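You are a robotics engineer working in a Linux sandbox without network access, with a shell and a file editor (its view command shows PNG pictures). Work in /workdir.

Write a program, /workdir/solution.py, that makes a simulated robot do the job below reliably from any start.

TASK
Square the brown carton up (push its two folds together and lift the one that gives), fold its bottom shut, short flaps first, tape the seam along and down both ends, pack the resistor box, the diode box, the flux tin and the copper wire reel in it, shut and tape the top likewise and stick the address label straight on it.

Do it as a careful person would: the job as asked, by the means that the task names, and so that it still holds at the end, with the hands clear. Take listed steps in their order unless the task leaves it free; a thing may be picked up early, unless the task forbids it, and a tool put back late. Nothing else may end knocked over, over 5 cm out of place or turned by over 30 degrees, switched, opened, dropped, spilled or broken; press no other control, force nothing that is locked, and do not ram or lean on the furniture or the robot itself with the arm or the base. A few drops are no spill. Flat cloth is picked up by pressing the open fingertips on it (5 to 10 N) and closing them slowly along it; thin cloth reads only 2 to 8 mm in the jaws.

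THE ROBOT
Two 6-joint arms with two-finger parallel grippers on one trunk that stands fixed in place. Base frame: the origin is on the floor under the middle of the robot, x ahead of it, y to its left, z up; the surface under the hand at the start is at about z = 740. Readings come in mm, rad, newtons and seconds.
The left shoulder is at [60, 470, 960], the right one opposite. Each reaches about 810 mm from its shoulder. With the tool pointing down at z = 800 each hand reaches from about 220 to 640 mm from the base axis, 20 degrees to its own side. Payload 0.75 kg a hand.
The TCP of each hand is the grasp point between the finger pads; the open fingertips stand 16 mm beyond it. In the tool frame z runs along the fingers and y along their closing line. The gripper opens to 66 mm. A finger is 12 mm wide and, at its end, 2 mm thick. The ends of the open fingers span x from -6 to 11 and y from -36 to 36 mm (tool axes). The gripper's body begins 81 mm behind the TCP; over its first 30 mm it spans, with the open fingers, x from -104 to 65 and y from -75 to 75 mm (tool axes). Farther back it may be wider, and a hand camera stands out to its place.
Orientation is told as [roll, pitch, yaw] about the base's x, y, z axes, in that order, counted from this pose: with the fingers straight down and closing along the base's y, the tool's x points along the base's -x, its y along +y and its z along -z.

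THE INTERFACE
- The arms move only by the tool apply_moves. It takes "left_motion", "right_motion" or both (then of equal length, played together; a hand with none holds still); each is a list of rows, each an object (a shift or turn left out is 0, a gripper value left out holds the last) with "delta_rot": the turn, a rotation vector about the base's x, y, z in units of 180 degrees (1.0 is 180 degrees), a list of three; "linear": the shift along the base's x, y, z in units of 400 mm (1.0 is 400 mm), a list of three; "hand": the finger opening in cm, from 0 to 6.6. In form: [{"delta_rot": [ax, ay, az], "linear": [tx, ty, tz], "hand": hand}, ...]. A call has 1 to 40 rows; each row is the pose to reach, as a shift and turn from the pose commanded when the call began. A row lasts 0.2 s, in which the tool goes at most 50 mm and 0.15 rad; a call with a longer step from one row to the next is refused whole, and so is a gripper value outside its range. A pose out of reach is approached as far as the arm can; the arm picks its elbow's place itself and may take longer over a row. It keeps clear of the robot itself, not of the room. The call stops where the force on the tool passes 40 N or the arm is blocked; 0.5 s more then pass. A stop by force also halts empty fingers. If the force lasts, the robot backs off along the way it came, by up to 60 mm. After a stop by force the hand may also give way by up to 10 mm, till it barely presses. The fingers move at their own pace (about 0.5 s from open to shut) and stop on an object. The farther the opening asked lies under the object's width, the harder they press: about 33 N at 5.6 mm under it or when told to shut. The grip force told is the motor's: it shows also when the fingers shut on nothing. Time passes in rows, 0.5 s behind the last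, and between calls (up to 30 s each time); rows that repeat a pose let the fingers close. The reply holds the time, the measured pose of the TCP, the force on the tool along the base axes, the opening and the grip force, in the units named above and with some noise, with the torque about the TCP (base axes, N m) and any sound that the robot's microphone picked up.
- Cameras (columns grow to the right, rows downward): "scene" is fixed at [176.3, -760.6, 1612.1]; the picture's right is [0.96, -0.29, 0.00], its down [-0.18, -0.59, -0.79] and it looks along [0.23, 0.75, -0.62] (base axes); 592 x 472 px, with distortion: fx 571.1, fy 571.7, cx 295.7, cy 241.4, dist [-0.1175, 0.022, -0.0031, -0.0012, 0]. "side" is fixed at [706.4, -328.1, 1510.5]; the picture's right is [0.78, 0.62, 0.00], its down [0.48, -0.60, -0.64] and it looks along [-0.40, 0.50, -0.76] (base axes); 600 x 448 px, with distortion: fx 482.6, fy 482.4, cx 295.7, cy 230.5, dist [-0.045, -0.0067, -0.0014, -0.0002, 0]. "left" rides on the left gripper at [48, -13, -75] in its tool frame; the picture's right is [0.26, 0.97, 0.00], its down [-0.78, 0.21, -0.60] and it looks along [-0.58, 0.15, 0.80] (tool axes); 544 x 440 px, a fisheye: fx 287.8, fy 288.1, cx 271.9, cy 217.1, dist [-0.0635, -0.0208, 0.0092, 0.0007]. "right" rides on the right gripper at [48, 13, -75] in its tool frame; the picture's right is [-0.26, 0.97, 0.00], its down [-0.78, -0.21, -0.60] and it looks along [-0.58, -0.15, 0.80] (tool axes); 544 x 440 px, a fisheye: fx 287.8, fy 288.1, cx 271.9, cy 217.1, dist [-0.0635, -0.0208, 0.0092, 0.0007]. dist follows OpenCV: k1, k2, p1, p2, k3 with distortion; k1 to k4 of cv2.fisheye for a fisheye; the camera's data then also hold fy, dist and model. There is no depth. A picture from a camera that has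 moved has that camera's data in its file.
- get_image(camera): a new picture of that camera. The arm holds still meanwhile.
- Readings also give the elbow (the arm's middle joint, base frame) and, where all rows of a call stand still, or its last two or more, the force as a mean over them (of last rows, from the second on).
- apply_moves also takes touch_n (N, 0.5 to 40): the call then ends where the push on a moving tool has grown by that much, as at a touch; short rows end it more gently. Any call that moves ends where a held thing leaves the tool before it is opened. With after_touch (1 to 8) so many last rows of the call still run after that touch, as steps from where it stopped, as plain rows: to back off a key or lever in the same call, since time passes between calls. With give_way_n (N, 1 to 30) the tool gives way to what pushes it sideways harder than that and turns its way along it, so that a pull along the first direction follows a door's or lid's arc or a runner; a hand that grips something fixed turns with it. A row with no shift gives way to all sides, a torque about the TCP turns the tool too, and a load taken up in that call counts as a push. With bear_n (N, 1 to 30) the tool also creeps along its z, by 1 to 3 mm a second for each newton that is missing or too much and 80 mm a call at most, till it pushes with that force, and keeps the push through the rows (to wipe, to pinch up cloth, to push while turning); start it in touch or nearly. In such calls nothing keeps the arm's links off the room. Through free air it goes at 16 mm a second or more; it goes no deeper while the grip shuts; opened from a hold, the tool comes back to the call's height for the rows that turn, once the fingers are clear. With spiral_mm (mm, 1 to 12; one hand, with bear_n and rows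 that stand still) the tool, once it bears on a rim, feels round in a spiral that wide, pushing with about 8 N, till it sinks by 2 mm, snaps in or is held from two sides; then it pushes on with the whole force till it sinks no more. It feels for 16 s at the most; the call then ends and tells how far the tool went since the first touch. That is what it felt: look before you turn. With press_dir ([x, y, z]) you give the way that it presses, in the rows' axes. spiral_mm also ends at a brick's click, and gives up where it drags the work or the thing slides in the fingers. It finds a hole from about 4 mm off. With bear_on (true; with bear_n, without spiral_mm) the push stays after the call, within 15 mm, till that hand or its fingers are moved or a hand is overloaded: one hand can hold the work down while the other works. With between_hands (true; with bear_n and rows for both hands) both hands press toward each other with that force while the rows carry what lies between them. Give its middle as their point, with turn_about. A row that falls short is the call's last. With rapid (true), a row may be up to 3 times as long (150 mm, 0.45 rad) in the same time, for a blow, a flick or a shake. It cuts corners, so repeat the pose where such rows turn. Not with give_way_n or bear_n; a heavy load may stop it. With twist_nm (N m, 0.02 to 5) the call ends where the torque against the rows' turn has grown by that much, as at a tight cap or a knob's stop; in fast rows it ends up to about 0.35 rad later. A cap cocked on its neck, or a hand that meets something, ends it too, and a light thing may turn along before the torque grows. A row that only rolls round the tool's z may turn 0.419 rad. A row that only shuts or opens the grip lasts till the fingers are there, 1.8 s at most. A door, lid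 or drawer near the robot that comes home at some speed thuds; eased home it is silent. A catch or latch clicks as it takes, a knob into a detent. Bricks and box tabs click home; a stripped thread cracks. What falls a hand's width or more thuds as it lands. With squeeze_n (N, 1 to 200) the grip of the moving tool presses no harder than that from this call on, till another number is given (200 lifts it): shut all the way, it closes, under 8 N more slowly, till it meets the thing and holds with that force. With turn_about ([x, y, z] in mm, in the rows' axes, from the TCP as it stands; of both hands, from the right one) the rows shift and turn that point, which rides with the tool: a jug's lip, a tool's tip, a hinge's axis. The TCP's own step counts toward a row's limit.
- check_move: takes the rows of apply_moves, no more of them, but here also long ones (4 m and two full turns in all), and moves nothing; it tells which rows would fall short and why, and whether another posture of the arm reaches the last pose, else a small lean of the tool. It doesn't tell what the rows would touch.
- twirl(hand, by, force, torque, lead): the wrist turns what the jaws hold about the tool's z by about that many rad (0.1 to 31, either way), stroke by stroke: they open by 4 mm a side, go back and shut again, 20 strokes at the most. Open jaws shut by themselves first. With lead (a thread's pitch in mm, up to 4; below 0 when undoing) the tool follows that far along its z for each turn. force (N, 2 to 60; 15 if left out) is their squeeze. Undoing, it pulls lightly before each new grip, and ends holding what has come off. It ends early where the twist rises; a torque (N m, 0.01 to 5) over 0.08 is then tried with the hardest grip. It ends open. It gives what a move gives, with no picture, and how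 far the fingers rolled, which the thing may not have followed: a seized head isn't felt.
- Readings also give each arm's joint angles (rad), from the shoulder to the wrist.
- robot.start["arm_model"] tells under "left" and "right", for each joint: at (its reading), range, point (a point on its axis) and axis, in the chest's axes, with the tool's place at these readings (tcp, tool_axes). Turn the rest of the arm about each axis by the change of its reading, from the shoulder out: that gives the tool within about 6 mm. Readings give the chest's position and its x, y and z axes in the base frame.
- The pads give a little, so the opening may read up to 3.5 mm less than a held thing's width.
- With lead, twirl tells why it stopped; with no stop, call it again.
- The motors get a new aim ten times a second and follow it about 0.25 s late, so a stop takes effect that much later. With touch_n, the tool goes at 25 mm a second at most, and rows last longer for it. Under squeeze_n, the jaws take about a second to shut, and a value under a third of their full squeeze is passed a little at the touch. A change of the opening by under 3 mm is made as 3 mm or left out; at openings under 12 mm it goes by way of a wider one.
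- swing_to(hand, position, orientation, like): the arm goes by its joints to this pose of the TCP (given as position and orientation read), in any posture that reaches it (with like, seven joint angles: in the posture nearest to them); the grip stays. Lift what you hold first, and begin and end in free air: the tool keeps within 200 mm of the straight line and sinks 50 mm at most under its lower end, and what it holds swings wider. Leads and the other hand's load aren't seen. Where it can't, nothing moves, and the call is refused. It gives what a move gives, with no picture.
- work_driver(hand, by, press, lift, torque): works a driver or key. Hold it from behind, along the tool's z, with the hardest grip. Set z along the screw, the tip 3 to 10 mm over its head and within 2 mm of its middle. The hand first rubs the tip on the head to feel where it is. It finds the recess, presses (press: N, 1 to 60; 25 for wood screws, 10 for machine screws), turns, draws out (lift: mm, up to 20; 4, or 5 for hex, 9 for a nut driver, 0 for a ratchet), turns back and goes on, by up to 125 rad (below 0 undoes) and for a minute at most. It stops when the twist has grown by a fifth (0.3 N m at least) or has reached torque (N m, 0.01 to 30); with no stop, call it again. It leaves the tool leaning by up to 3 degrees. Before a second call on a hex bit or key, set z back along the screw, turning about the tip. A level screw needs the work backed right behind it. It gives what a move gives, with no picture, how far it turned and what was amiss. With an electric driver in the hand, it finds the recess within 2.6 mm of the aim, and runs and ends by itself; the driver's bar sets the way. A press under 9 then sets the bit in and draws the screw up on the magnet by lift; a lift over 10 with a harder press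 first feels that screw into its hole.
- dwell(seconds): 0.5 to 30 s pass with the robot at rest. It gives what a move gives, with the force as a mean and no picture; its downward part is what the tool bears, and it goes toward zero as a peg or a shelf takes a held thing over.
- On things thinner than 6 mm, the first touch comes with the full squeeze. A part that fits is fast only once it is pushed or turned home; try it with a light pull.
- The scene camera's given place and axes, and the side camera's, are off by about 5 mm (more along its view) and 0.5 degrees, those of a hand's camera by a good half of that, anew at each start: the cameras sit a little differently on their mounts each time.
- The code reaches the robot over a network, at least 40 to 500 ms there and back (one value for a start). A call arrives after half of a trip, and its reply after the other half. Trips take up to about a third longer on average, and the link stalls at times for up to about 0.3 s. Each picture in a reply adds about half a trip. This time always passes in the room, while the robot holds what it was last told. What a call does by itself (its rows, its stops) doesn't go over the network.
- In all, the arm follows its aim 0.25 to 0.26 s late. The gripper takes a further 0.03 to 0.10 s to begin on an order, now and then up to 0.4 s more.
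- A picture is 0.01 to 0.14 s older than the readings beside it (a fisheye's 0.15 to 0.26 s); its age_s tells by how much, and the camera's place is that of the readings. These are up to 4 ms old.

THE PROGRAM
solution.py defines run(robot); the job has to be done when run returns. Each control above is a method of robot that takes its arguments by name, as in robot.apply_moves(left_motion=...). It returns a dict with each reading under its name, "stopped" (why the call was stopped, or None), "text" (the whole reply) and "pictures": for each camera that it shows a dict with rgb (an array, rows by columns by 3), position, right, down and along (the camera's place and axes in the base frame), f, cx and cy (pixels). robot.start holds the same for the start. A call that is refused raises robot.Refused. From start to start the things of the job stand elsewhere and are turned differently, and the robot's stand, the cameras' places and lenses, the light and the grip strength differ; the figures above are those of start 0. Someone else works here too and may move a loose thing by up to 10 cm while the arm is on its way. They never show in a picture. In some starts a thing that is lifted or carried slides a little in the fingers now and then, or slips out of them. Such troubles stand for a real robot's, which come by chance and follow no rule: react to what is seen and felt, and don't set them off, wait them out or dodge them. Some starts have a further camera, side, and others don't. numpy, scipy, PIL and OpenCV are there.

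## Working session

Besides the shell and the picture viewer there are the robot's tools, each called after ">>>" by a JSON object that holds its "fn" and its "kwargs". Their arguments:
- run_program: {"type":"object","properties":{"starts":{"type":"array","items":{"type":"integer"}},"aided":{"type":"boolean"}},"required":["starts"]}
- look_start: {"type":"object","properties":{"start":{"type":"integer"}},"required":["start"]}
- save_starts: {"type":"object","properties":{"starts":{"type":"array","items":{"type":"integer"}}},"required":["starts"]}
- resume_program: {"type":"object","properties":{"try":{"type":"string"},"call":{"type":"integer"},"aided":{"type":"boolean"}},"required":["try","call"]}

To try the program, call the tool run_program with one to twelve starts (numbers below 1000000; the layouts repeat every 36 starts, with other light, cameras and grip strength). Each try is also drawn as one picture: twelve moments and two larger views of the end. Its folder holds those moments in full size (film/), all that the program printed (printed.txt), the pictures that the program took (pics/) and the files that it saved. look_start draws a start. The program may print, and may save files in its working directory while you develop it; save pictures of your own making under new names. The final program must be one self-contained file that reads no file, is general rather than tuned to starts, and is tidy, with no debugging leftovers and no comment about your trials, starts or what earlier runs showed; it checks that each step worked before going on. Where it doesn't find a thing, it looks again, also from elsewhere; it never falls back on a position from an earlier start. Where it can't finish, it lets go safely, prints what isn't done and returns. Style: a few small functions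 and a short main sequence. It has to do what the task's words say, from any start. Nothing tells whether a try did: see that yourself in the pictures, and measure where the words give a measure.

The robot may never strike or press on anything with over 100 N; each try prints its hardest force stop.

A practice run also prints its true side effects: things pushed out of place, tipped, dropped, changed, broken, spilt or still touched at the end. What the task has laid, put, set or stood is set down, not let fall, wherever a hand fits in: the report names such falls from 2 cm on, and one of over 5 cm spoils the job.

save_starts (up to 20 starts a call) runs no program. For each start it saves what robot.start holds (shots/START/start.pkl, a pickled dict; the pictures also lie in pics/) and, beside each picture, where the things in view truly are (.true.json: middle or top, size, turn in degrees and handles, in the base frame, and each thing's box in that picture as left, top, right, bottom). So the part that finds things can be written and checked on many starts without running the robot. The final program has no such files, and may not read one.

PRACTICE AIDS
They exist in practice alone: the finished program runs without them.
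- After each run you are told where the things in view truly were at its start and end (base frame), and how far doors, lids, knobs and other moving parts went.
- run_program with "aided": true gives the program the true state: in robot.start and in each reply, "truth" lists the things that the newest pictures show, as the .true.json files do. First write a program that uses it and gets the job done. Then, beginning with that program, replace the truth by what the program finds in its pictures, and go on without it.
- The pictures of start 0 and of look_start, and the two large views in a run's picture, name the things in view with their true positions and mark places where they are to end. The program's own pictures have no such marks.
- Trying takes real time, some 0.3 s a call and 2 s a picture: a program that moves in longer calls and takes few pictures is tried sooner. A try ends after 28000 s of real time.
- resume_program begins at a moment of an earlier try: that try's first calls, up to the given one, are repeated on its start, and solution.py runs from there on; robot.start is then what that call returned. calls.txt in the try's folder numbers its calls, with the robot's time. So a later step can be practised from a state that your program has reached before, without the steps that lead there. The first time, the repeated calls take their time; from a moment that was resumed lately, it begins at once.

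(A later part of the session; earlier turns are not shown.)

```bash
cd /workdir; ls; ls src; wc -l src/*
```

```text
an1.py
an10.py
an2.py
an3.py
an4.py
an5.py
an6.py
an7.py
an8.py
an9.py
ba1.pkl
ba13.pkl
ba6.pkl
bb1.pkl
bb13.pkl
bb6.pkl
both.sh
cal6.pkl
calib.py
cam.py
chk.py
e1.py
e10.py
e11.py
e12.py
e13.py
e14.py
e15.py
e16.py
e17.py
e18.py
e19.py
e2.py
e20.py
e21.py
e22.py
e23.py
e24.py
e25.py
e26.py
e27.py
e28.py
e29.py
e3.py
e30.py
e31.py
e32.py
e33.py
e34.py
e4.py
e5.py
e6.py
e7.py
e8.py
e9.py
geo.py
lab.py
last.py
lay.py
mk.sh
mont.py
pics
runs
shots
solution.py
src
start0
t1.py
t2.py
t3.py
t4.py
t5.py
t6.py
t7.py
t8.py
t9.py
tr.py
up.py
v
work.py
dry.py
p1_core.py
p2_camera.py
p3_find.py
p3b_fit.py
p3c_look.py
p4_steps.py
p5_main.py
x1.py
   71 src/dry.py
  409 src/p1_core.py
  102 src/p2_camera.py
   67 src/p3_find.py
   10 src/p3b_fit.py
   76 src/p3c_look.py
  720 src/p4_steps.py
   19 src/p5_main.py
   13 src/x1.py
 1487 total
```

```bash
cd /workdir/src; cat p1_core.py
```

```text
"""Square up, pack, tape and label a carton with two arms and their hand cameras.

Lengths are in mm, forces in N, joint angles in rad and all other angles in degrees.
A pose is a pair (position of the TCP, rotation matrix of the tool) in the base frame.
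"""
import contextlib
import itertools

import cv2
import numpy as np
from scipy.spatial.transform import Rotation

HANDS = LEFT, RIGHT = 'left', 'right'
X, Y, Z = np.eye(3)
TABLE = 740.0
DOWN = np.diag([-1.0, 1.0, -1.0])
TIP = np.array([0.0, 0.0, 16.0])
OPEN = 66


class Setback(Exception):
    """A move was stopped or a check failed; the step may be tried again."""


class Unfinished(Exception):
    """A step has failed for good."""


# ---------------------------------------------------------------- geometry

def vec(*values):
    return np.array(values, float)


def norm(v):
    return np.linalg.norm(v, axis=-1)


def sin(angle):
    return np.sin(np.radians(angle))


def cos(angle):
    return np.cos(np.radians(angle))


def turn(axis, angle):
    return cv2.Rodrigues(axis * np.radians(angle))[0]


def turn_between(a, b):
    return Rotation.from_matrix(b @ a.T).as_rotvec()


def aim(heading, tilt, spin=0):
    """The tool leaning from straight down toward a heading, then spun about its fingers."""
    return turn(Z, heading) @ turn(Y, -tilt) @ DOWN @ turn(Z, spin)


def at(point, R, local=TIP):
    """The pose that puts a point of the tool, by default its tip, on a point of the room."""
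    return vec(*point) - R @ local, R


def raised(pose, dz):
    """A pose, or each pose of a station, moved up."""
    if isinstance(pose, dict):
        return {hand: raised(one, dz) for hand, one in pose.items()}
    return pose[0] + dz * Z, pose[1]


def blend(a, b, t):
    return a[0] + (b[0] - a[0]) * t, cv2.Rodrigues(turn_between(a[1], b[1]) * t)[0] @ a[1]


def steps_between(a, b, mm, rad):
    return int(np.ceil(max(1, norm(b[0] - a[0]) / mm, norm(turn_between(a[1], b[1])) / rad)))


class Place:
    """The frame of a thing on the table: its middle, its heading and its shape values."""

    def __init__(self, p, yaw, **shape):
        self.p, self.yaw, self.R, self.shape = vec(*p), yaw, turn(Z, yaw), shape

    def point(self, x, y, z):
        return self.p + self.R @ (x, y, z)

    def pose(self, point, R, local=TIP):
        return at(self.point(*point), self.R @ R, local)

    def local(self, point):
        return (point - self.p) @ self.R

    def shifted(self, x=0, y=0, z=0, **shape):
        return Place(self.point(x, y, z), self.yaw, **{**self.shape, **shape})


# ---------------------------------------------------------------- the arms' model

SIDE = {LEFT: 1, RIGHT: -1}
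SHOULDER = {LEFT: vec(60, 470, 960), RIGHT: vec(60, -470, 960)}
UPPER_ARM, FOREARM, WRIST_TO_TCP = vec(60, 0, 300), 300.0, 199.7
LOW = vec(-3.054, -1.815, 0.035, -3.054, -1.833, -3.054)
HIGH = vec(3.054, 1.222, 3.107, 3.054, 2.199, 3.054)
# How far each joint sags per N m of weight, and how far friction makes it trail.
SAG = vec(0, 3.6, 1.5, 12, 8, 0) / 1000
TRAIL, TRAIL_PER_NM = vec(2.4, 5, 5, 3, 3.5, 2) / 1000, vec(0, 2, 1.3, 0, 0, 0) / 1000
STIFFNESS = vec(130, 260, 260, 60, 60, 30)
# Balls (x, y, z, radius) that cover the gripper's body and cameras, in the tool frame.
BODY = np.array([(-8, y, -91, 22) for y in (-60, -30, 0, 30, 60)]
                + [(x, y, -91, 16) for x in (-25, 12) for y in (-62, 62)]
                + [(55, 0, -85, 24), (30, 0, -95, 20), (-95, 0, -118, 32), (-55, 0, -118, 18),
                   (0, 0, -130, 35), (0, 0, -165, 35)], float)
FINGER = np.array([(3, 2, 12, 5), (3, 5, -5, 9), (0, 9, -28, 15), (0, 11, -55, 24)], float)


def chain(hand, q):
    """Joint axes, points on them, and the pose, for joint angles q."""
    deg = np.degrees(q) * vec(-SIDE[hand], 1, 1, -SIDE[hand], 1, -SIDE[hand])
    frames = list(itertools.accumulate(map(turn, (Z, Y, Y, Z, Y, Z), deg), np.matmul))
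    axes = [F[:, 1] if k in (1, 2, 4) else -SIDE[hand] * F[:, 2] for k, F in enumerate(frames)]
    elbow = SHOULDER[hand] + frames[1] @ UPPER_ARM
    wrist = elbow + frames[2][:, 2] * FOREARM
    points = [SHOULDER[hand]] * 2 + [elbow] + [wrist] * 3
    return np.array(axes), np.array(points), wrist + frames[5][:, 2] * WRIST_TO_TCP, frames[5]


def forward(hand, q):
    return chain(hand, q)[2:]


def inverse(hand, pose, bend=1):
    """Joint angles for a pose, with the wrist bent the way that the sign of bend tells."""
    w = pose[0] - pose[1][:, 2] * WRIST_TO_TCP - SHOULDER[hand]
    heading, out, upper = np.arctan2(w[1], w[0]), norm(w[:2]), norm(UPPER_ARM)
    inner = (upper ** 2 + w @ w - FOREARM ** 2) / (2 * upper * norm(w))
    lean = np.arctan2(out, w[2]) - np.arccos(min(inner, 1))
    q2 = lean - np.arctan2(UPPER_ARM[0], UPPER_ARM[2])
    q3 = (np.arctan2(out - upper * np.sin(lean), w[2] - upper * np.cos(lean)) - q2) % (2 * np.pi)
    M = (turn(Z, np.degrees(heading)) @ turn(Y, np.degrees(q2 + q3))).T @ pose[1]
    b, s = np.copysign(1, bend), -SIDE[hand]
    return vec(s * heading, q2, q3, s * np.arctan2(b * M[1, 2], b * M[0, 2]),
               b * np.arccos(np.clip(M[2, 2], -1, 1)), s * np.arctan2(b * M[2, 1], -b * M[2, 0]))


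def leeway(q):
    """How far joint angles are from their limits, a straight elbow and a straight wrist."""
    return min((q - LOW).min(), (HIGH - q).min(), q[2] - 0.3, abs(q[4]) - 0.15)


def weight_torques(hand, q):
    axes, points, _, R = chain(hand, q)
    elbow, wrist = points[2:4]
    masses = ((0.8, 0.3 * points[0] + 0.7 * elbow, 1), (0.7, (elbow + wrist) / 2, 2),
              (0.8, wrist + R @ (-8, 0, 91), 4))
    return sum(-9.81e-3 * kg * np.cross(axes, centre - points)[:, 2] * (np.arange(6) <= last)
               for kg, centre, last in masses)


def hand_balls(pose, width=OPEN):
    finger = FINGER + (0, width / 2, 0, 0)
    balls = np.vstack([BODY, finger, finger * (1, -1, 1, 1)])
    return np.c_[pose[0] + balls[:, :3] @ pose[1].T, balls[:, 3]]


def arm_balls(hand, q):
    axes, points, p, R = chain(hand, q)
    upper = points[2] - points[0]
    corner = points[0] + 0.96 * upper - 0.19 * np.cross(axes[1], upper)
    links = np.vstack([np.linspace(points[3], points[2], 7), corner, (corner + points[0]) / 2])
    return np.vstack([hand_balls((p, R)), np.c_[links, np.full(len(links), 40)]])


# ---------------------------------------------------------------- free paths

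# Blocks (middle, axes, half sizes) to travel clear of: all that lies on the table or on the
# robot's plate, the wall on the left, the leaning cards, the robot's rear frame and bases.
ROOM = [(vec(400, 0, 700), np.eye(3), vec(900, 900, 135)),
        (vec(0, 740, 900), np.eye(3), vec(900, 100, 900)),
        (vec(760, 0, 800), turn(Y, 20), vec(100, 900, 280)),
        (vec(-215, 0, 900), np.eye(3), vec(100, 300, 900))]
REST = {LEFT: at((330, 430, 1080), aim(-30, 15)), RIGHT: at((300, -170, 1020), aim(50, 30))}
BASES = [(p - 55 * Z, np.eye(3), vec(70, 70, 90)) for p in SHOULDER.values()]


def clearance(balls, blocks):
    return min((norm(np.maximum(abs((balls[:, :3] - p) @ R) - half, 0)) - balls[:, 3]).min()
               for p, R, half in blocks)


def joint_path(knots, step):
    return np.vstack([np.linspace(a, b, int(abs(b - a).max() / step) + 2)[1:]
                      for a, b in zip(knots, knots[1:])])


def route(room, start, goal):
    """Knots in joint space from start to goal, bent where room(q) tells of too little clearance."""
    def cost(knots):
        return sum(max(0, min(25, *(r - 3 + 40 * abs(q - e).max() for e, r in ends)) - room(q)) ** 2
                   for q in joint_path(knots, 0.1))

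    ends, rng = [(start, room(start)), (goal, room(goal))], np.random.default_rng(0)
    best = np.linspace(start, goal, 5)
    lowest = cost(best)
    for _ in range(300):
        if lowest < 10:
            break
        trial = best.copy()
        trial[1:4] += np.outer(rng.integers(0, 2, 3), rng.normal(0, rng.choice((0.05, 0.15, 0.3)), 6))
        price = cost(trial)
        if price < lowest:
            best, lowest = trial, price
    return best


# ---------------------------------------------------------------- moving the arms

class Arm:
    """One arm. Its goals are true poses; what it is told makes up for offsets, sag and friction."""

    def __init__(self, rig, hand):
        self.rig, self.hand = rig, hand
        self.offsets, self.mount = np.zeros(6), np.zeros(6)
        self.heading, self.learned = np.zeros(6), np.zeros((2, 6))
        self.push, self.lever, self.weight = np.zeros(3), TIP, 0
        self.goal, self.q, self.told = self.pose(), self.joints(), self.reading()

    def read(self, name):
        return self.rig.last[f'{self.hand}_{name}']

    def reading(self):
        return vec(*self.read('position')), Rotation.from_euler('xyz', self.read('orientation')).as_matrix() @ DOWN

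    def joints(self):
        return np.delete(self.read('joint angles'), 2)

    def width(self):
        return self.read('gripper_width')

    def pose(self):
        (p, R), q = self.reading(), self.joints()
        (p0, R0), (p1, R1) = forward(self.hand, q), forward(self.hand, q + self.offsets)
        return p + p1 - p0, R1 @ R0.T @ R

    def tip(self, local=TIP):
        p, R = self.pose()
        return p + R @ local

    def error(self):
        """The way to the goal: mm, and rad as mm on a lever of 200."""
        p, R = self.pose()
        return np.r_[self.goal[0] - p, 200 * turn_between(R, self.goal[1])]

    def order(self, pose):
        """Take a pose as the goal and work out what the motors have to be told for it."""
        q = inverse(self.hand, pose, self.q[4])
        self.heading = np.clip(self.heading + (q - self.q) / 0.004, -1, 1)
        self.learned *= np.exp(-abs(q - self.q).max())
        self.q, self.goal, load = q, pose, weight_torques(self.hand, q)
        axes, points, p, R = chain(self.hand, q)
        work = (np.cross(axes, p + R @ self.lever - points) @ self.push
                + np.cross(axes, p + R @ TIP - points)[:, 2] * self.weight)
        lead = (work / 1000 / STIFFNESS - SAG * load + self.heading * (TRAIL + TRAIL_PER_NM * abs(load))
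                + (self.learned[0] * (1 - self.heading) + self.learned[1] * (1 + self.heading)) / 2)
        p1, R1 = forward(self.hand, q - self.offsets + lead)
        return pose[0] + p1 - p, R1 @ R.T @ pose[1]

    def learn(self):
        """Move the edges of each joint's friction band by the error that is left."""
        axes, points, p, _ = chain(self.hand, self.q)
        J = np.vstack([np.cross(axes, p - points).T, 200 * axes.T])
        miss = J.T @ np.linalg.solve(J @ J.T + 400 * np.eye(6), self.error())
        for j in np.flatnonzero(abs(miss) > 0.0015):
            edge, before = int(miss[j] > 0), self.heading[j]
            self.heading[j] = np.sign(miss[j])
            if before * self.heading[j] > 0.5:
                self.learned[edge, j] += miss[j]
            else:
                self.learned[edge, j] += miss[j] / 2
                self.learned[1 - edge, j] += miss[j] * abs(before)
        self.learned = np.clip(self.learned, -0.04, 0.04)

    def swing(self, pose, bend):
        """Go by the joints, which also makes the commanded pose known."""
        self.q, self.heading = inverse(self.hand, pose, bend), np.zeros(6)
        p, R = self.order(pose)
        self.rig.call('swing_to', hand=self.hand, position=list(p), like=list(np.insert(self.q, 2, 0)),
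                      orientation=list(Rotation.from_matrix(R @ DOWN).as_euler('xyz')))
        self.told = p, R

    def anchor(self):
        """Stop pushing and take the place where the hand stands as its goal."""
        self.push = np.zeros(3)
        try:
            self.swing(self.pose(), self.joints()[4])
        except Setback:
            self.told = self.reading()

    def go(self, *poses, push=None, exact=False, **options):
        if push is not None:
            self.push = vec(*push)
        self.rig.move({self.hand: poses}, **options)
        if exact:
            self.rig.settle(self.hand)

    def shift(self, x=0, y=0, z=0, **options):
        self.go((self.goal[0] + (x, y, z), self.goal[1]), **options)

    def grip(self, width, hold=2):
        self.go(self.goal, width=width, hold=hold)

    def gauge(self):
        """A function of joint angles: the clearance from the room, the carton, the other arm and the limits."""
        other, = (arm_balls(arm.hand, arm.q) for arm in self.rig.arms.values() if arm is not self)
        blocks = ROOM + self.rig.blocks

        def room(q):
            balls = arm_balls(self.hand, q)
            apart = norm(balls[:, None, :3] - other[:, :3]) - balls[:, None, 3] - other[:, 3]
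            return min(clearance(balls, blocks), clearance(balls[:-2], BASES), apart.min(), 15 + 200 * leeway(q))
        return room

    def travel(self, pose, width=None):
        """Go through free air."""
        self.push = np.zeros(3)
        goal = inverse(self.hand, pose, self.q[4])
        if abs(goal - self.q).max() > 0.001 or width and abs(width - self.width()) > 3:
            path = joint_path(route(self.gauge(), self.q, goal), 0.13)
            self.go(*[forward(self.hand, q) for q in path], width=width, mm=46, rad=0.14)


class Rig:
    """Both arms, the newest readings and what is known of the things on the table."""

    def __init__(self, robot):
        self.robot, self.last = robot, dict(robot.start)
        self.arms = {hand: Arm(self, hand) for hand in HANDS}
        self.left, self.right = self.arms.values()
        self.carton = self.seen = self.survey = self.gun = self.gun_home = self.grip = None
        self.blind, self.known, self.holding, self.sounds = {}, {}, set(), ''

    @property
    def blocks(self):
        return [block_of(self.carton)] if self.carton else []

    def call(self, name, **arguments):
        try:
            self.last.update(getattr(self.robot, name)(**arguments))
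        except self.robot.Refused as refusal:
            raise Setback(f'{name} was refused: {refusal}') from None
        self.sounds += ''.join(line for line in self.last['text'].split('\n') if 'heard' in line)

    def wait(self, seconds):
        self.call('dwell', seconds=seconds)

    def move(self, paths, width=None, mm=30, rad=0.11, hold=0):
        """Lead hands through their lists of poses together, at mm and rad a row."""
        arms = [self.arms[hand] for hand in paths]
        rows = [[arm.told for arm in arms]]
        for goals in zip(*paths.values()):
            legs = [(arm.goal, goal) for arm, goal in zip(arms, goals)]
            count = max(steps_between(*leg, mm, rad) for leg in legs)
            for i in range(1, count + 1):
                jumps = list(zip(rows[-1], [arm.order(blend(*leg, i / count)) for arm, leg in zip(arms, legs)]))
                parts = max(steps_between(*jump, 48, 0.145) for jump in jumps)
                rows += [[blend(*jump, k / parts) for jump in jumps] for k in range(1, parts + 1)]
        rows = rows[1:] + rows[-1:] * hold
        for i in range(0, len(rows), 40):
            self.send(arms, rows[i:i + 40], width if isinstance(width, dict) else dict.fromkeys(paths, width))

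    def send(self, arms, rows, widths):
        motions = {}
        for arm, poses in zip(arms, zip(*rows)):
            jaws = {} if widths[arm.hand] is None else {'hand': widths[arm.hand] / 10}
            motions[f'{arm.hand}_motion'] = [
                dict(linear=list((p - arm.told[0]) / 400), **jaws,
                     delta_rot=list(turn_between(arm.told[1], R) / np.pi)) for p, R in poses]
            arm.told = poses[-1]
        try:
            self.call('apply_moves', **motions)
            if self.last['stopped'] or 'out of reach' in self.last['text']:
                raise Setback(self.last['stopped'] or 'a pose was out of reach')
        except Setback:
            for arm in self.arms.values():
                arm.anchor()
            raise

    def go(self, *stations, exact=False, **options):
        """Move one hand or both through stations, each given as {hand: pose}."""
        self.move({hand: [station[hand] for station in stations] for hand in stations[0]}, **options)
        if exact:
            self.settle(*stations[0])

    def travel(self, station, width=None):
        """Bring the hands of a station to their poses, and any other free hand to its rest."""
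        for hand in sorted(set(HANDS) - self.holding, key=lambda hand: (hand in station, hand)):
            self.arms[hand].travel(station.get(hand, REST[hand]), width if hand in station else None)

    def settle(self, *hands):
        """Work off what friction has left of the way, in free air."""
        for _ in range(4):
            errors = {hand: self.arms[hand].error() for hand in hands}
            off = [hand for hand, e in errors.items() if norm(e[:3]) > 1.5 or norm(e[3:]) > 2.4]
            if not off:
                return
            for hand in off:
                self.arms[hand].learn()
            self.move({hand: [self.arms[hand].goal] for hand in off}, hold=1)
```

```bash
cd /workdir/src; cat p2_camera.py p3_find.py p3b_fit.py p3c_look.py p5_main.py dry.py x1.py
```

```text
# ---------------------------------------------------------------- the hand cameras

class View:
    """A picture of a hand's camera, with the place that it was truly taken from."""

    def __init__(self, hand, q, picture):
        self.hand, self.q, self.rgb = hand, q, picture['rgb']
        self.focal, self.centre = vec(picture['f'], picture['fy']), vec(picture['cx'], picture['cy'])
        self.lens = vec(*picture['dist'])
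        axes = Rotation.from_matrix(np.transpose([picture[k] for k in ('right', 'down', 'along')]))
        p, R = forward(hand, q)
        self.on_tool = R.T @ (picture['position'] - p), R.T @ axes.as_matrix()

    def correct(self, offsets, mount):
        p, R = forward(self.hand, self.q + offsets)
        self.p = p + R @ (self.on_tool[0] + mount[:3])
        self.R = R @ cv2.Rodrigues(mount[3:])[0] @ self.on_tool[1]
        return self

    def pixels(self, points):
        c = (points - self.p) @ self.R
        out = np.hypot(c[..., 0], c[..., 1]) + 1e-9
        angle = np.minimum(np.arctan2(out, c[..., 2]), 1.4)
        bent = angle * np.polyval([*self.lens[::-1], 1], angle * angle)
        return c[..., :2] * (bent / out)[..., None] * self.focal + self.centre

    def rays(self, pixels):
        """Unit directions in the camera's axes."""
        flat = cv2.fisheye.undistortPoints(((pixels - self.centre) / self.focal)[None], np.eye(3), self.lens)[0]
        rays = np.c_[flat, np.ones(len(flat))]
        return rays / norm(rays)[:, None]


def photograph(arm):
    arm.rig.wait(0.5)
    arm.rig.call('get_image', camera=arm.hand)
    return View(arm.hand, arm.joints(), arm.rig.last['pictures'][arm.hand]).correct(arm.offsets, arm.mount)


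def features(view):
    grey = cv2.cvtColor(view.rgb, cv2.COLOR_RGB2GRAY)
    keys, looks = cv2.SIFT_create(contrastThreshold=0.012).detectAndCompute(grey, None)
    uv, size = np.array([k.pt for k in keys]) - 0.25, np.array([k.size for k in keys])
    u, v = uv.round().astype(int).T
    good = (cv2.blur(grey, (5, 5))[v, u] > 0.3 * np.percentile(grey, 80)) & (size < 14)
    good &= norm(uv - view.centre) < 262
    return uv[good], np.sqrt(looks / looks.sum(1, keepdims=True))[good], size[good]


def matches(views):
    """For each spot seen in two views: the views' numbers, its two rays and its weight."""
    found, rows = [features(view) for view in views], []
    for (i, (uv_i, looks_i, size_i)), (j, (uv_j, looks_j, size_j)) in itertools.combinations(enumerate(found), 2):
        unlike = 1 - looks_i @ looks_j.T
        best, (first, second) = unlike.argmin(1), np.sort(unlike, 1)[:, :2].T
        good = (unlike.argmin(0)[best] == np.arange(len(best))) & (first < 0.6 * second)
        a = np.flatnonzero(good & (norm(uv_i - uv_j[best]) > 4))
        if len(a):
            weight = 1 / (1 + len(a) / 60) / (1 + (size_i[a] ** 2 + size_j[best[a]] ** 2) / 64)
            rows.append((np.full(len(a), i), np.full(len(a), j), views[i].rays(uv_i[a]),
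                         views[j].rays(uv_j[best[a]]), weight))
    return [np.concatenate(column) for column in zip(*rows)]


# How far off an arm's joints and its camera's place and axes are expected to be.
ERROR_SCALE = np.r_[np.radians([1.2, 1.2, 1.2, 3, 2, 4]), [2.5] * 3, [0.004] * 3]


def fit_errors(views):
    """The errors of both arms that make the rays to each spot meet, and the share that do."""
    i, j, ray_i, ray_j, weight = matches(views)

    def misses(x):
        errors = dict(zip(HANDS, x.reshape(2, 12) * ERROR_SCALE))
        for view in views:
            view.correct(*np.split(errors[view.hand], 2))
        p, R = np.array([view.p for view in views]), np.array([view.R for view in views])
        a, b, base = np.einsum('nij,nj->ni', R[i], ray_i), np.einsum('nij,nj->ni', R[j], ray_j), p[j] - p[i]
        across, level = np.cross(base, a), (a * b).sum(1)
        depth = (base * (a - level[:, None] * b)).sum(1) / (1 - level ** 2 + 1e-9)
        return (across * b).sum(1) / np.hypot(norm(across), norm(np.cross(base, b))), depth

    x = np.zeros(24)
    for scale in np.r_[np.geomspace(0.06, 0.002, 10), [0.002] * 3]:
        miss, depth = misses(x)
        J = np.transpose([misses(x + 1e-3 * step)[0] - miss for step in np.eye(24)]) / 1e-3
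        w = weight * (depth > 60) * (depth < 1200) * (scale / (scale ** 2 + miss ** 2)) ** 2
        x -= np.linalg.solve(J.T @ (J * w[:, None]) + np.eye(24), J.T @ (w * miss) + x)
    return x.reshape(2, 12) * ERROR_SCALE, (abs(misses(x)[0]) < 0.003).mean()


# Tool poses (x, y, z, heading, tilt, spin) that show the table in many postures of each arm.
CALIBRATION = {
    RIGHT: [(300, -60, 1020, 20, 5, 0), (440, -60, 900, 0, -10, -15), (260, 100, 910, 0, 30, -70),
            (380, -30, 970, 40, 50, -90), (460, -120, 1030, 105, 65, 105), (250, 150, 920, 85, 50, 65),
            (320, -160, 980, 65, 70, 105), (280, 40, 920, 0, 70, 110), (280, -180, 910, 25, 50, 20)],
    LEFT: [(330, 420, 1050, 0, 0, 0), (330, 220, 1050, -20, 5, 0), (520, 430, 990, -130, 35, -105),
           (460, 40, 910, -80, 25, 55), (250, 50, 910, 10, 50, -95), (390, 160, 910, -25, 55, -100),
           (320, 40, 1040, 35, 55, 100), (410, 250, 920, -45, 55, 100), (330, 440, 1010, -50, 55, 100),
           (260, 110, 940, -75, 40, -35), (280, 460, 1130, -15, 45, 110)]}


# ---------------------------------------------------------------- the shapes of the things

GOODS = {'resistor box': (84, 50, 30), 'diode box': (66, 44, 28), 'flux tin': (51, 51, 26),
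         'copper wire reel': (52, 52, 32)}
# For each flap: the outward normal of its wall, and how far out and up its hinge is.
HINGES = {'near': (-X, 110, 47), 'far': (X, 110, 47), 'right': (-Y, 75, 51), 'left': (Y, 75, 51)}
# How the standing carton is turned in each of its other ways to lie.
LIES = {'standing': np.eye(3), 'on end': turn(Y, -90), 'lying': turn(Y, -90) @ turn(Z, -90)}


def carton_at(p, yaw, **shape):
    """The flaps' angles are those at its upper end; closed tells of the other end."""
    return Place(p, yaw, **{'lie': 'standing', 'shear': 90, 'closed': False, **dict.fromkeys(HINGES, 0), **shape})


def beside(box, hand):
    """The frame of a square carton that shares the long wall on this side with a sheared one."""
    shear = box.shape['shear']
    return box.shifted(SIDE[hand] * 75 * cos(shear), SIDE[hand] * 75 * (sin(shear) - 1))


def carton_plates(shape):
    """The four corners of each wall and flap, in the carton's frame."""
    across, plates = vec(cos(shape['shear']), sin(shape['shear']), 0), []
    for flap, (outward, reach, height) in HINGES.items():
        if outward[0]:
            middle, half, normal = outward * reach, across * 75, np.cross(across, Z) * outward[0]
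        else:
            middle, half, normal = across * reach * outward[1], X * 110, outward
        middle = middle + 2 * normal
        plates.append([middle + a * half + b * height * Z for a, b in SQUARE])
        for end, angle in ((1, shape[flap]), (-1, 90 * shape['closed'])):
            length = 38 * (end * Z * cos(angle) - normal * sin(angle))
            plates.append([middle + end * height * Z + length + a * half * 0.98 + b * length for a, b in SQUARE])
    return np.array(plates) @ LIES[shape['lie']].T


SQUARE = np.array([(-1, -1), (1, -1), (1, 1), (-1, 1)])


def block_of(thing):
    if 'size' in thing.shape:
        return thing.p, thing.R, vec(*thing.shape['size']) / 2
    corners = carton_plates(thing.shape).reshape(-1, 3)
    return thing.point(*(corners.max(0) + corners.min(0)) / 2), thing.R, np.ptp(corners, axis=0) / 2 + 2


def outline(good, margin):
    """Points round a good's footprint."""
    length, width, _ = good.shape['size']
    angles = np.arange(0, 360, 15)
    ring = np.c_[cos(angles), sin(angles), 0 * angles]
    if length > width:
        ring /= abs(ring).max(1, keepdims=True)
    return good.p + ring * (length / 2 + margin, width / 2 + margin, 0) @ good.R.T


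def gun_axes(angle):
    """The gun's axes in the tool frame when it has swung by an angle in the jaws."""
    return turn(Y, angle) @ DOWN


def hanging(angle, slid=(0, 0, 0)):
    """The grip on the gun: the angle that it has swung by, and its roller in the tool frame."""
    return angle, gun_axes(angle) @ (vec(234, -34, 0) + slid)


def blind_spots(views):
    return None


def is_taped(g):
    expect(g)
    find_carton(g)
    return True


# ---------------------------------------------------------------- looking for things

CAMERA, CLEAR_SIGHT = vec(48, 0, -75), turn(Y, -14) @ Z


def viewpoint(arm, point, distance, heading, tilt):
    """A free pose, near the one wished for, whose camera has the point clear of the fingers."""
    room = arm.gauge()

    def pose(way):
        return at(point, aim(heading + way[0], tilt + way[1]), CAMERA + (distance + way[2]) * CLEAR_SIGHT)

    ways = itertools.product((0, -15, 15, -30, 30), (0, -10, 10, 20), (0, 50))
    return pose(max(ways, key=lambda way: min(room(inverse(arm.hand, pose(way))), 35) - norm(way) / 8))


def looks(g, sights):
    """Pictures of the free hands from their sights, and then from elsewhere, as long as asked for."""
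    for shift in (0, 30, -30):
        hands = [hand for hand in sights if hand not in g.holding]
        for hand in hands:
            point, distance, heading, tilt = sights[hand]
            pose = viewpoint(g.arms[hand], point, distance + abs(shift), heading + shift, tilt)
            g.arms[hand].travel(pose, OPEN)
        yield [photograph(g.arms[hand]) for hand in hands]


def first_found(name, fit, attempts):
    for views in attempts:
        place = fit(views)
        if place is not None:
            return place
    raise Setback(f'the {name} is not to be seen')


def survey(g):
    """Looks at the right part of the table; the last one serves as long as nothing is touched."""
    if g.survey:
        yield g.survey
    for g.survey in looks(g, {LEFT: (vec(480, 130, TABLE), 430, -50, 10), RIGHT: (vec(410, -20, TABLE), 380, 45, 0)}):
        yield g.survey


def find_good(g, name, arm=None):
    close = [[photograph(arm)]] if arm else []
    g.known[name] = first_found(name, lambda views: fit_good(g, name, views), itertools.chain(close, survey(g)))
    return g.known[name]


def find_label(g):
    label = first_found('label', lambda views: fit_label(g, views), survey(g))
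    g.known['feeder'] = label.shifted(15, 0, -38, size=(146, 120, 76))
    return label


def find_gun(g):
    point = g.gun.p if g.gun else vec(450, 560, 770)
    g.gun = first_found('tape gun', lambda views: fit_gun(g, views), looks(g, {LEFT: (point, 330, 40, 8)}))
    return g.gun


def find_gun_in_hand(g):
    g.grip = fit_grip(g, photograph(g.left))
    return g.grip


def find_carton(g):
    """Refine the carton as it is expected, unless it was seen and not touched since."""
    if g.carton is None or g.carton is not g.seen:
        point = block_of(g.carton)[0] if g.carton else vec(450, 280, TABLE)
        flat = g.carton is None or g.carton.shape['shear'] < 10
        sights = {LEFT: (point, 430, -75, 5 if flat else 25), RIGHT: (point, 450 if flat else 400, 60, 32)}
        g.carton = g.seen = first_found('carton', lambda views: fit_carton(g, views), looks(g, sights))
    return g.carton


# ---------------------------------------------------------------- the job

JOB = (calibrate, clear_table, square_up, stand_on_top, push_shorts_singly, shut, tip_over, stand_on_bottom,
       pack_all, shut, stick_label)


def run(robot):
    g = Rig(robot)
    try:
        for arm in g.arms.values():
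            arm.anchor()
        for stage in JOB:
            stage(g)
        g.travel({})
    except (Setback, Unfinished) as what:
        withdraw(g)
        print(f'Not done: {what}, and all that comes after it.')
# offline kinematic dry run: python3 src/dry.py layout [verbose]
import sys,time; sys.path.insert(0,'/workdir')
for f in ('p1_core','p2_camera','p3_find','p3b_fit','p3c_look','p4_steps','p5_main'): exec(compile(open(f'/workdir/src/{f}.py').read(),f,'exec'))
from tr import truth,start
import pickle
np.set_printoptions(precision=2,suppress=True,linewidth=170)
def where():
    f=sys._getframe(); o=[]
    while f:
        if f.f_code.co_filename in('p4_steps','p3c_look') and f.f_code.co_name not in('attempt','<lambda>','first_found','looks'): o.append(f.f_code.co_name)
        if f.f_code.co_name=='travel' and 'travel' not in o: o.append('travel')
        f=f.f_back
    return '/'.join(o[::-1])
class Fake:
    class Refused(Exception): pass
    def __init__(s,n):
        st=start(n); s.q={h:np.delete(st[h+'_joint angles'],2) for h in HANDS}; s.w={h:66 for h in HANDS}; s.t=0; s.n=0; s.worst={}; s.start=s.reply(); s.T=truth(n); s.pics=0
        T=s.T; pl=[t for k,t in T.items() if 'black banana' in k]; s.dx=50*(n in(17,24,29))-50*(n==15); s.dy=50*(n in (12,14,24,29,32,11,26,31,8))
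    def reply(s):
        r=dict(stopped=None,text='heard: rip, rip',t=s.t)
        for h in HANDS:
            p,R=forward(h,s.q[h]); r.update({h+'_position':p,h+'_orientation':Rotation.from_matrix(R@DOWN).as_euler('xyz'),h+'_joint angles':np.insert(s.q[h],2,0),h+'_gripper_width':s.w[h]})
        return r
    def note(s,k,v): key=(where(),k); s.worst[key]=min(s.worst.get(key,1e9),v)
    def check(s,hs):
        B={h:arm_balls(h,s.q[h]) for h in HANDS}; a,b=B.values(); s.note('gap',(norm(a[:,None,:3]-b[:,:3])-a[:,None,3]-b[:,3]).min()+10)
        for h in hs:
            b=B[h]; body=np.vstack([b[:15],b[17:19],b[21:]]); g=s.g
            s.note(h[0]+'lim',200*leeway(s.q[h])); s.note(h[0]+'wall',(640+s.dy-b[:,1]-b[:,3]).min()); s.note(h[0]+'card',((670+s.dx+np.maximum(b[:,2]-740,0)*.4-b[:,0])*.93-b[:,3]).min())
            s.note(h[0]+'plate',clearance(b[:-2],[(vec(0,0,700),np.eye(3),vec(150,600,133))]+BASES)); s.note(h[0]+'table',(body[:,2]-body[:,3]-740).min()); s.note(h[0]+'rear',b[23,0]+80)
            if 'feeder' in g.known: s.note(h[0]+'feeder',clearance(b,[block_of(g.known['feeder'].shifted(11,0,0,size=(120,118,76)))]))
            goods=[block_of(p) for k,p in g.known.items() if k!='feeder']
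            if goods and not any(k in where() for k in('park','pack')): s.note(h[0]+'goods',clearance(b,goods)+5)
            if g.carton and ('travel' in where() or 'label' in where() or 'pick' in where() or 'gun' in where()): s.note(h[0]+'carton',clearance(b if 'travel' in where() else body,g.blocks))
    def apply_moves(s,**m):
        s.n+=1; base={k[:-7]:forward(k[:-7],s.q[k[:-7]]) for k in m}
        for rows in zip(*m.values()):
            for h,r in zip(base,rows):
                q=inverse(h,(base[h][0]+400*vec(*r['linear']),cv2.Rodrigues(np.pi*vec(*r['delta_rot']))[0]@base[h][1]),s.q[h][4]); s.note(h[0]+'jump',100*(.6-abs(q-s.q[h]).max())); s.q[h]=q
                if 'hand' in r: s.w[h]=max(10*r['hand'],(22 if 'gun' in where() or 'roll' in where() else 48 if 'pick' in where() else 4))
            s.t+=.2; s.check(base)
        s.t+=.8; return s.reply()
    def swing_to(s,hand,position,orientation,like): s.n+=1; s.t+=2; s.q[hand]=inverse(hand,(vec(*position),Rotation.from_euler('xyz',orientation).as_matrix()@DOWN),like[5]); return s.reply()
    def dwell(s,seconds): s.n+=1; s.t+=seconds; return s.reply()
def photograph(arm): arm.rig.robot.pics+=1; arm.rig.robot.n+=2; return arm.hand
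def fit_errors(v): return np.zeros((2,12)),1
def fit_good(g,name,v):
    t=g.robot.T.get(name,{'centre':[300,0,755],'yaw':90}); return g.known.get(name) or Place(t['centre'],t['yaw'],size=GOODS[name])
def fit_label(g,v): t=g.robot.T['address label']; return Place(t['centre'],t['yaw']+90)
def fit_gun(g,v): t=g.robot.T.get('red tape gun',{'centre':[443+g.robot.dx,550+g.robot.dy,769],'yaw':0}); return Place(t['centre'],t['yaw'])
def fit_grip(g,v): return hanging(122)
def fit_carton(g,v):
    if g.carton: return g.carton.shifted()
    t=g.robot.T['brown carton inside']; yaw=t['yaw']+90; return carton_at(vec(*t['top'][:2],745)+turn(Z,yaw)@(45,-75,0),yaw,lie='lying',shear=2)
def bare_table(g): return lambda P:np.all((P[:,0]>253+g.robot.dx)&(P[:,1]>-162+g.robot.dy))
_pf=press_folds
def press_folds(g,floor,lift,shear,force,*a): return _pf(g,floor,lift,shear,force,*a)-20*(force>10)
_park=park
def park(g,name):
    b=g.known[name]; r=_park(g,name); a=g.known[name]
    if a is not b or not r: print(' ',name[0],b.p[:2].astype(int),'->',(a.p[:2].astype(int),a.yaw) if r else 'NOROOM',end='')
    return r
_Rig=Rig
def Rig(robot): robot.g=_Rig(robot); return robot.g
if len(sys.argv)>2 and sys.argv[2]=='park': JOB=JOB[1:2]
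elif len(sys.argv)>2: JOB=JOB[1:]
for n in eval('('+sys.argv[1]+',)'):
    r=Fake(n); t=time.time(); print(n,end=''); run(r); print('  calls',r.n,'pics',r.pics,'t',round(r.t),'cpu',round(time.time()-t)); by={}
    for (w,k),v in r.worst.items():
        if v<12 and not(k.endswith('carton') and v>0): by.setdefault(w,[]).append('%s %d'%(k,v))
    for w,l in by.items(): print('     ',w,':',', '.join(l))
VIEWS={'left': [(330, 420, 1050, 0, 0, 0), (330, 220, 1050, -20, 5, 0), (520, 430, 990, -130, 35, -105), (460, 40, 910, -80, 25, 55), (510, 130, 930, -90, -5, 60), (250, 50, 910, 10, 50, -95), (390, 160, 910, -25, 55, -100), (320, 40, 1040, 35, 55, 100), (250, 190, 1100, 15, 45, 75), (500, 90, 900, -5, 40, -20), (480, 220, 970, -130, 5, 100), (480, 200, 920, -90, 65, 105), (410, 250, 920, -45, 55, 100), (330, 440, 1010, -50, 55, 100), (270, 210, 920, -30, 40, -80), (260, 110, 940, -75, 40, -35), (300, 180, 910, -95, 65, -110), (460, 450, 910, -90, 40, -10), (380, 460, 920, -30, 45, 50), (280, 460, 1130, -15, 45, 110)], 'right': [(300, -60, 1020, 20, 5, 0), (300, 0, 1050, 60, 25, 0), (440, -60, 900, 0, -10, -15), (260, 100, 910, 0, 30, -70), (310, -70, 1080, 5, 20, -105), (370, 180, 920, 50, 55, -110), (380, -30, 970, 40, 50, -90), (250, -190, 1070, 60, 50, -55), (460, -120, 1030, 105, 65, 105), (250, 150, 920, 85, 50, 65), (320, -160, 980, 65, 70, 105), (470, -200, 1090, 100, 15, -60), (390, -100, 940, 85, 25, -105), (450, 130, 930, 90, 55, -100), (280, 40, 920, 0, 70, 110), (260, -180, 1090, 25, 20, 100), (410, -120, 910, -10, 0, 95), (250, 190, 990, 45, 60, 95), (280, -180, 910, 25, 50, 20), (410, -180, 930, 75, 55, -85)]}
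def run(robot):
    import pickle,time
    g=Rig(robot); data=[]
    for a in g.arms.values(): a.anchor()
    for a,end in ((g.right,(vec(300,-330,1050),aim(0,0))),(g.left,None)):
        for v in VIEWS[a.hand]:
            try: a.travel((vec(*v[:3]),aim(*v[3:])))
            except Setback as e: print('SETBACK',a.hand,v,e); continue
            w=photograph(a); data.append((a.hand,w.q,g.last['pictures'][a.hand],v,g.last.get('truth')))
        if end: a.travel(end)
    t=time.time(); E,share=fit_errors([View(*d[:3]) for d in data]); print(np.degrees(E[:,:6]).round(2),E[:,6:9].round(1),share,time.time()-t,g.last['t'])
    pickle.dump(data,open('cal.pkl','wb'))
```

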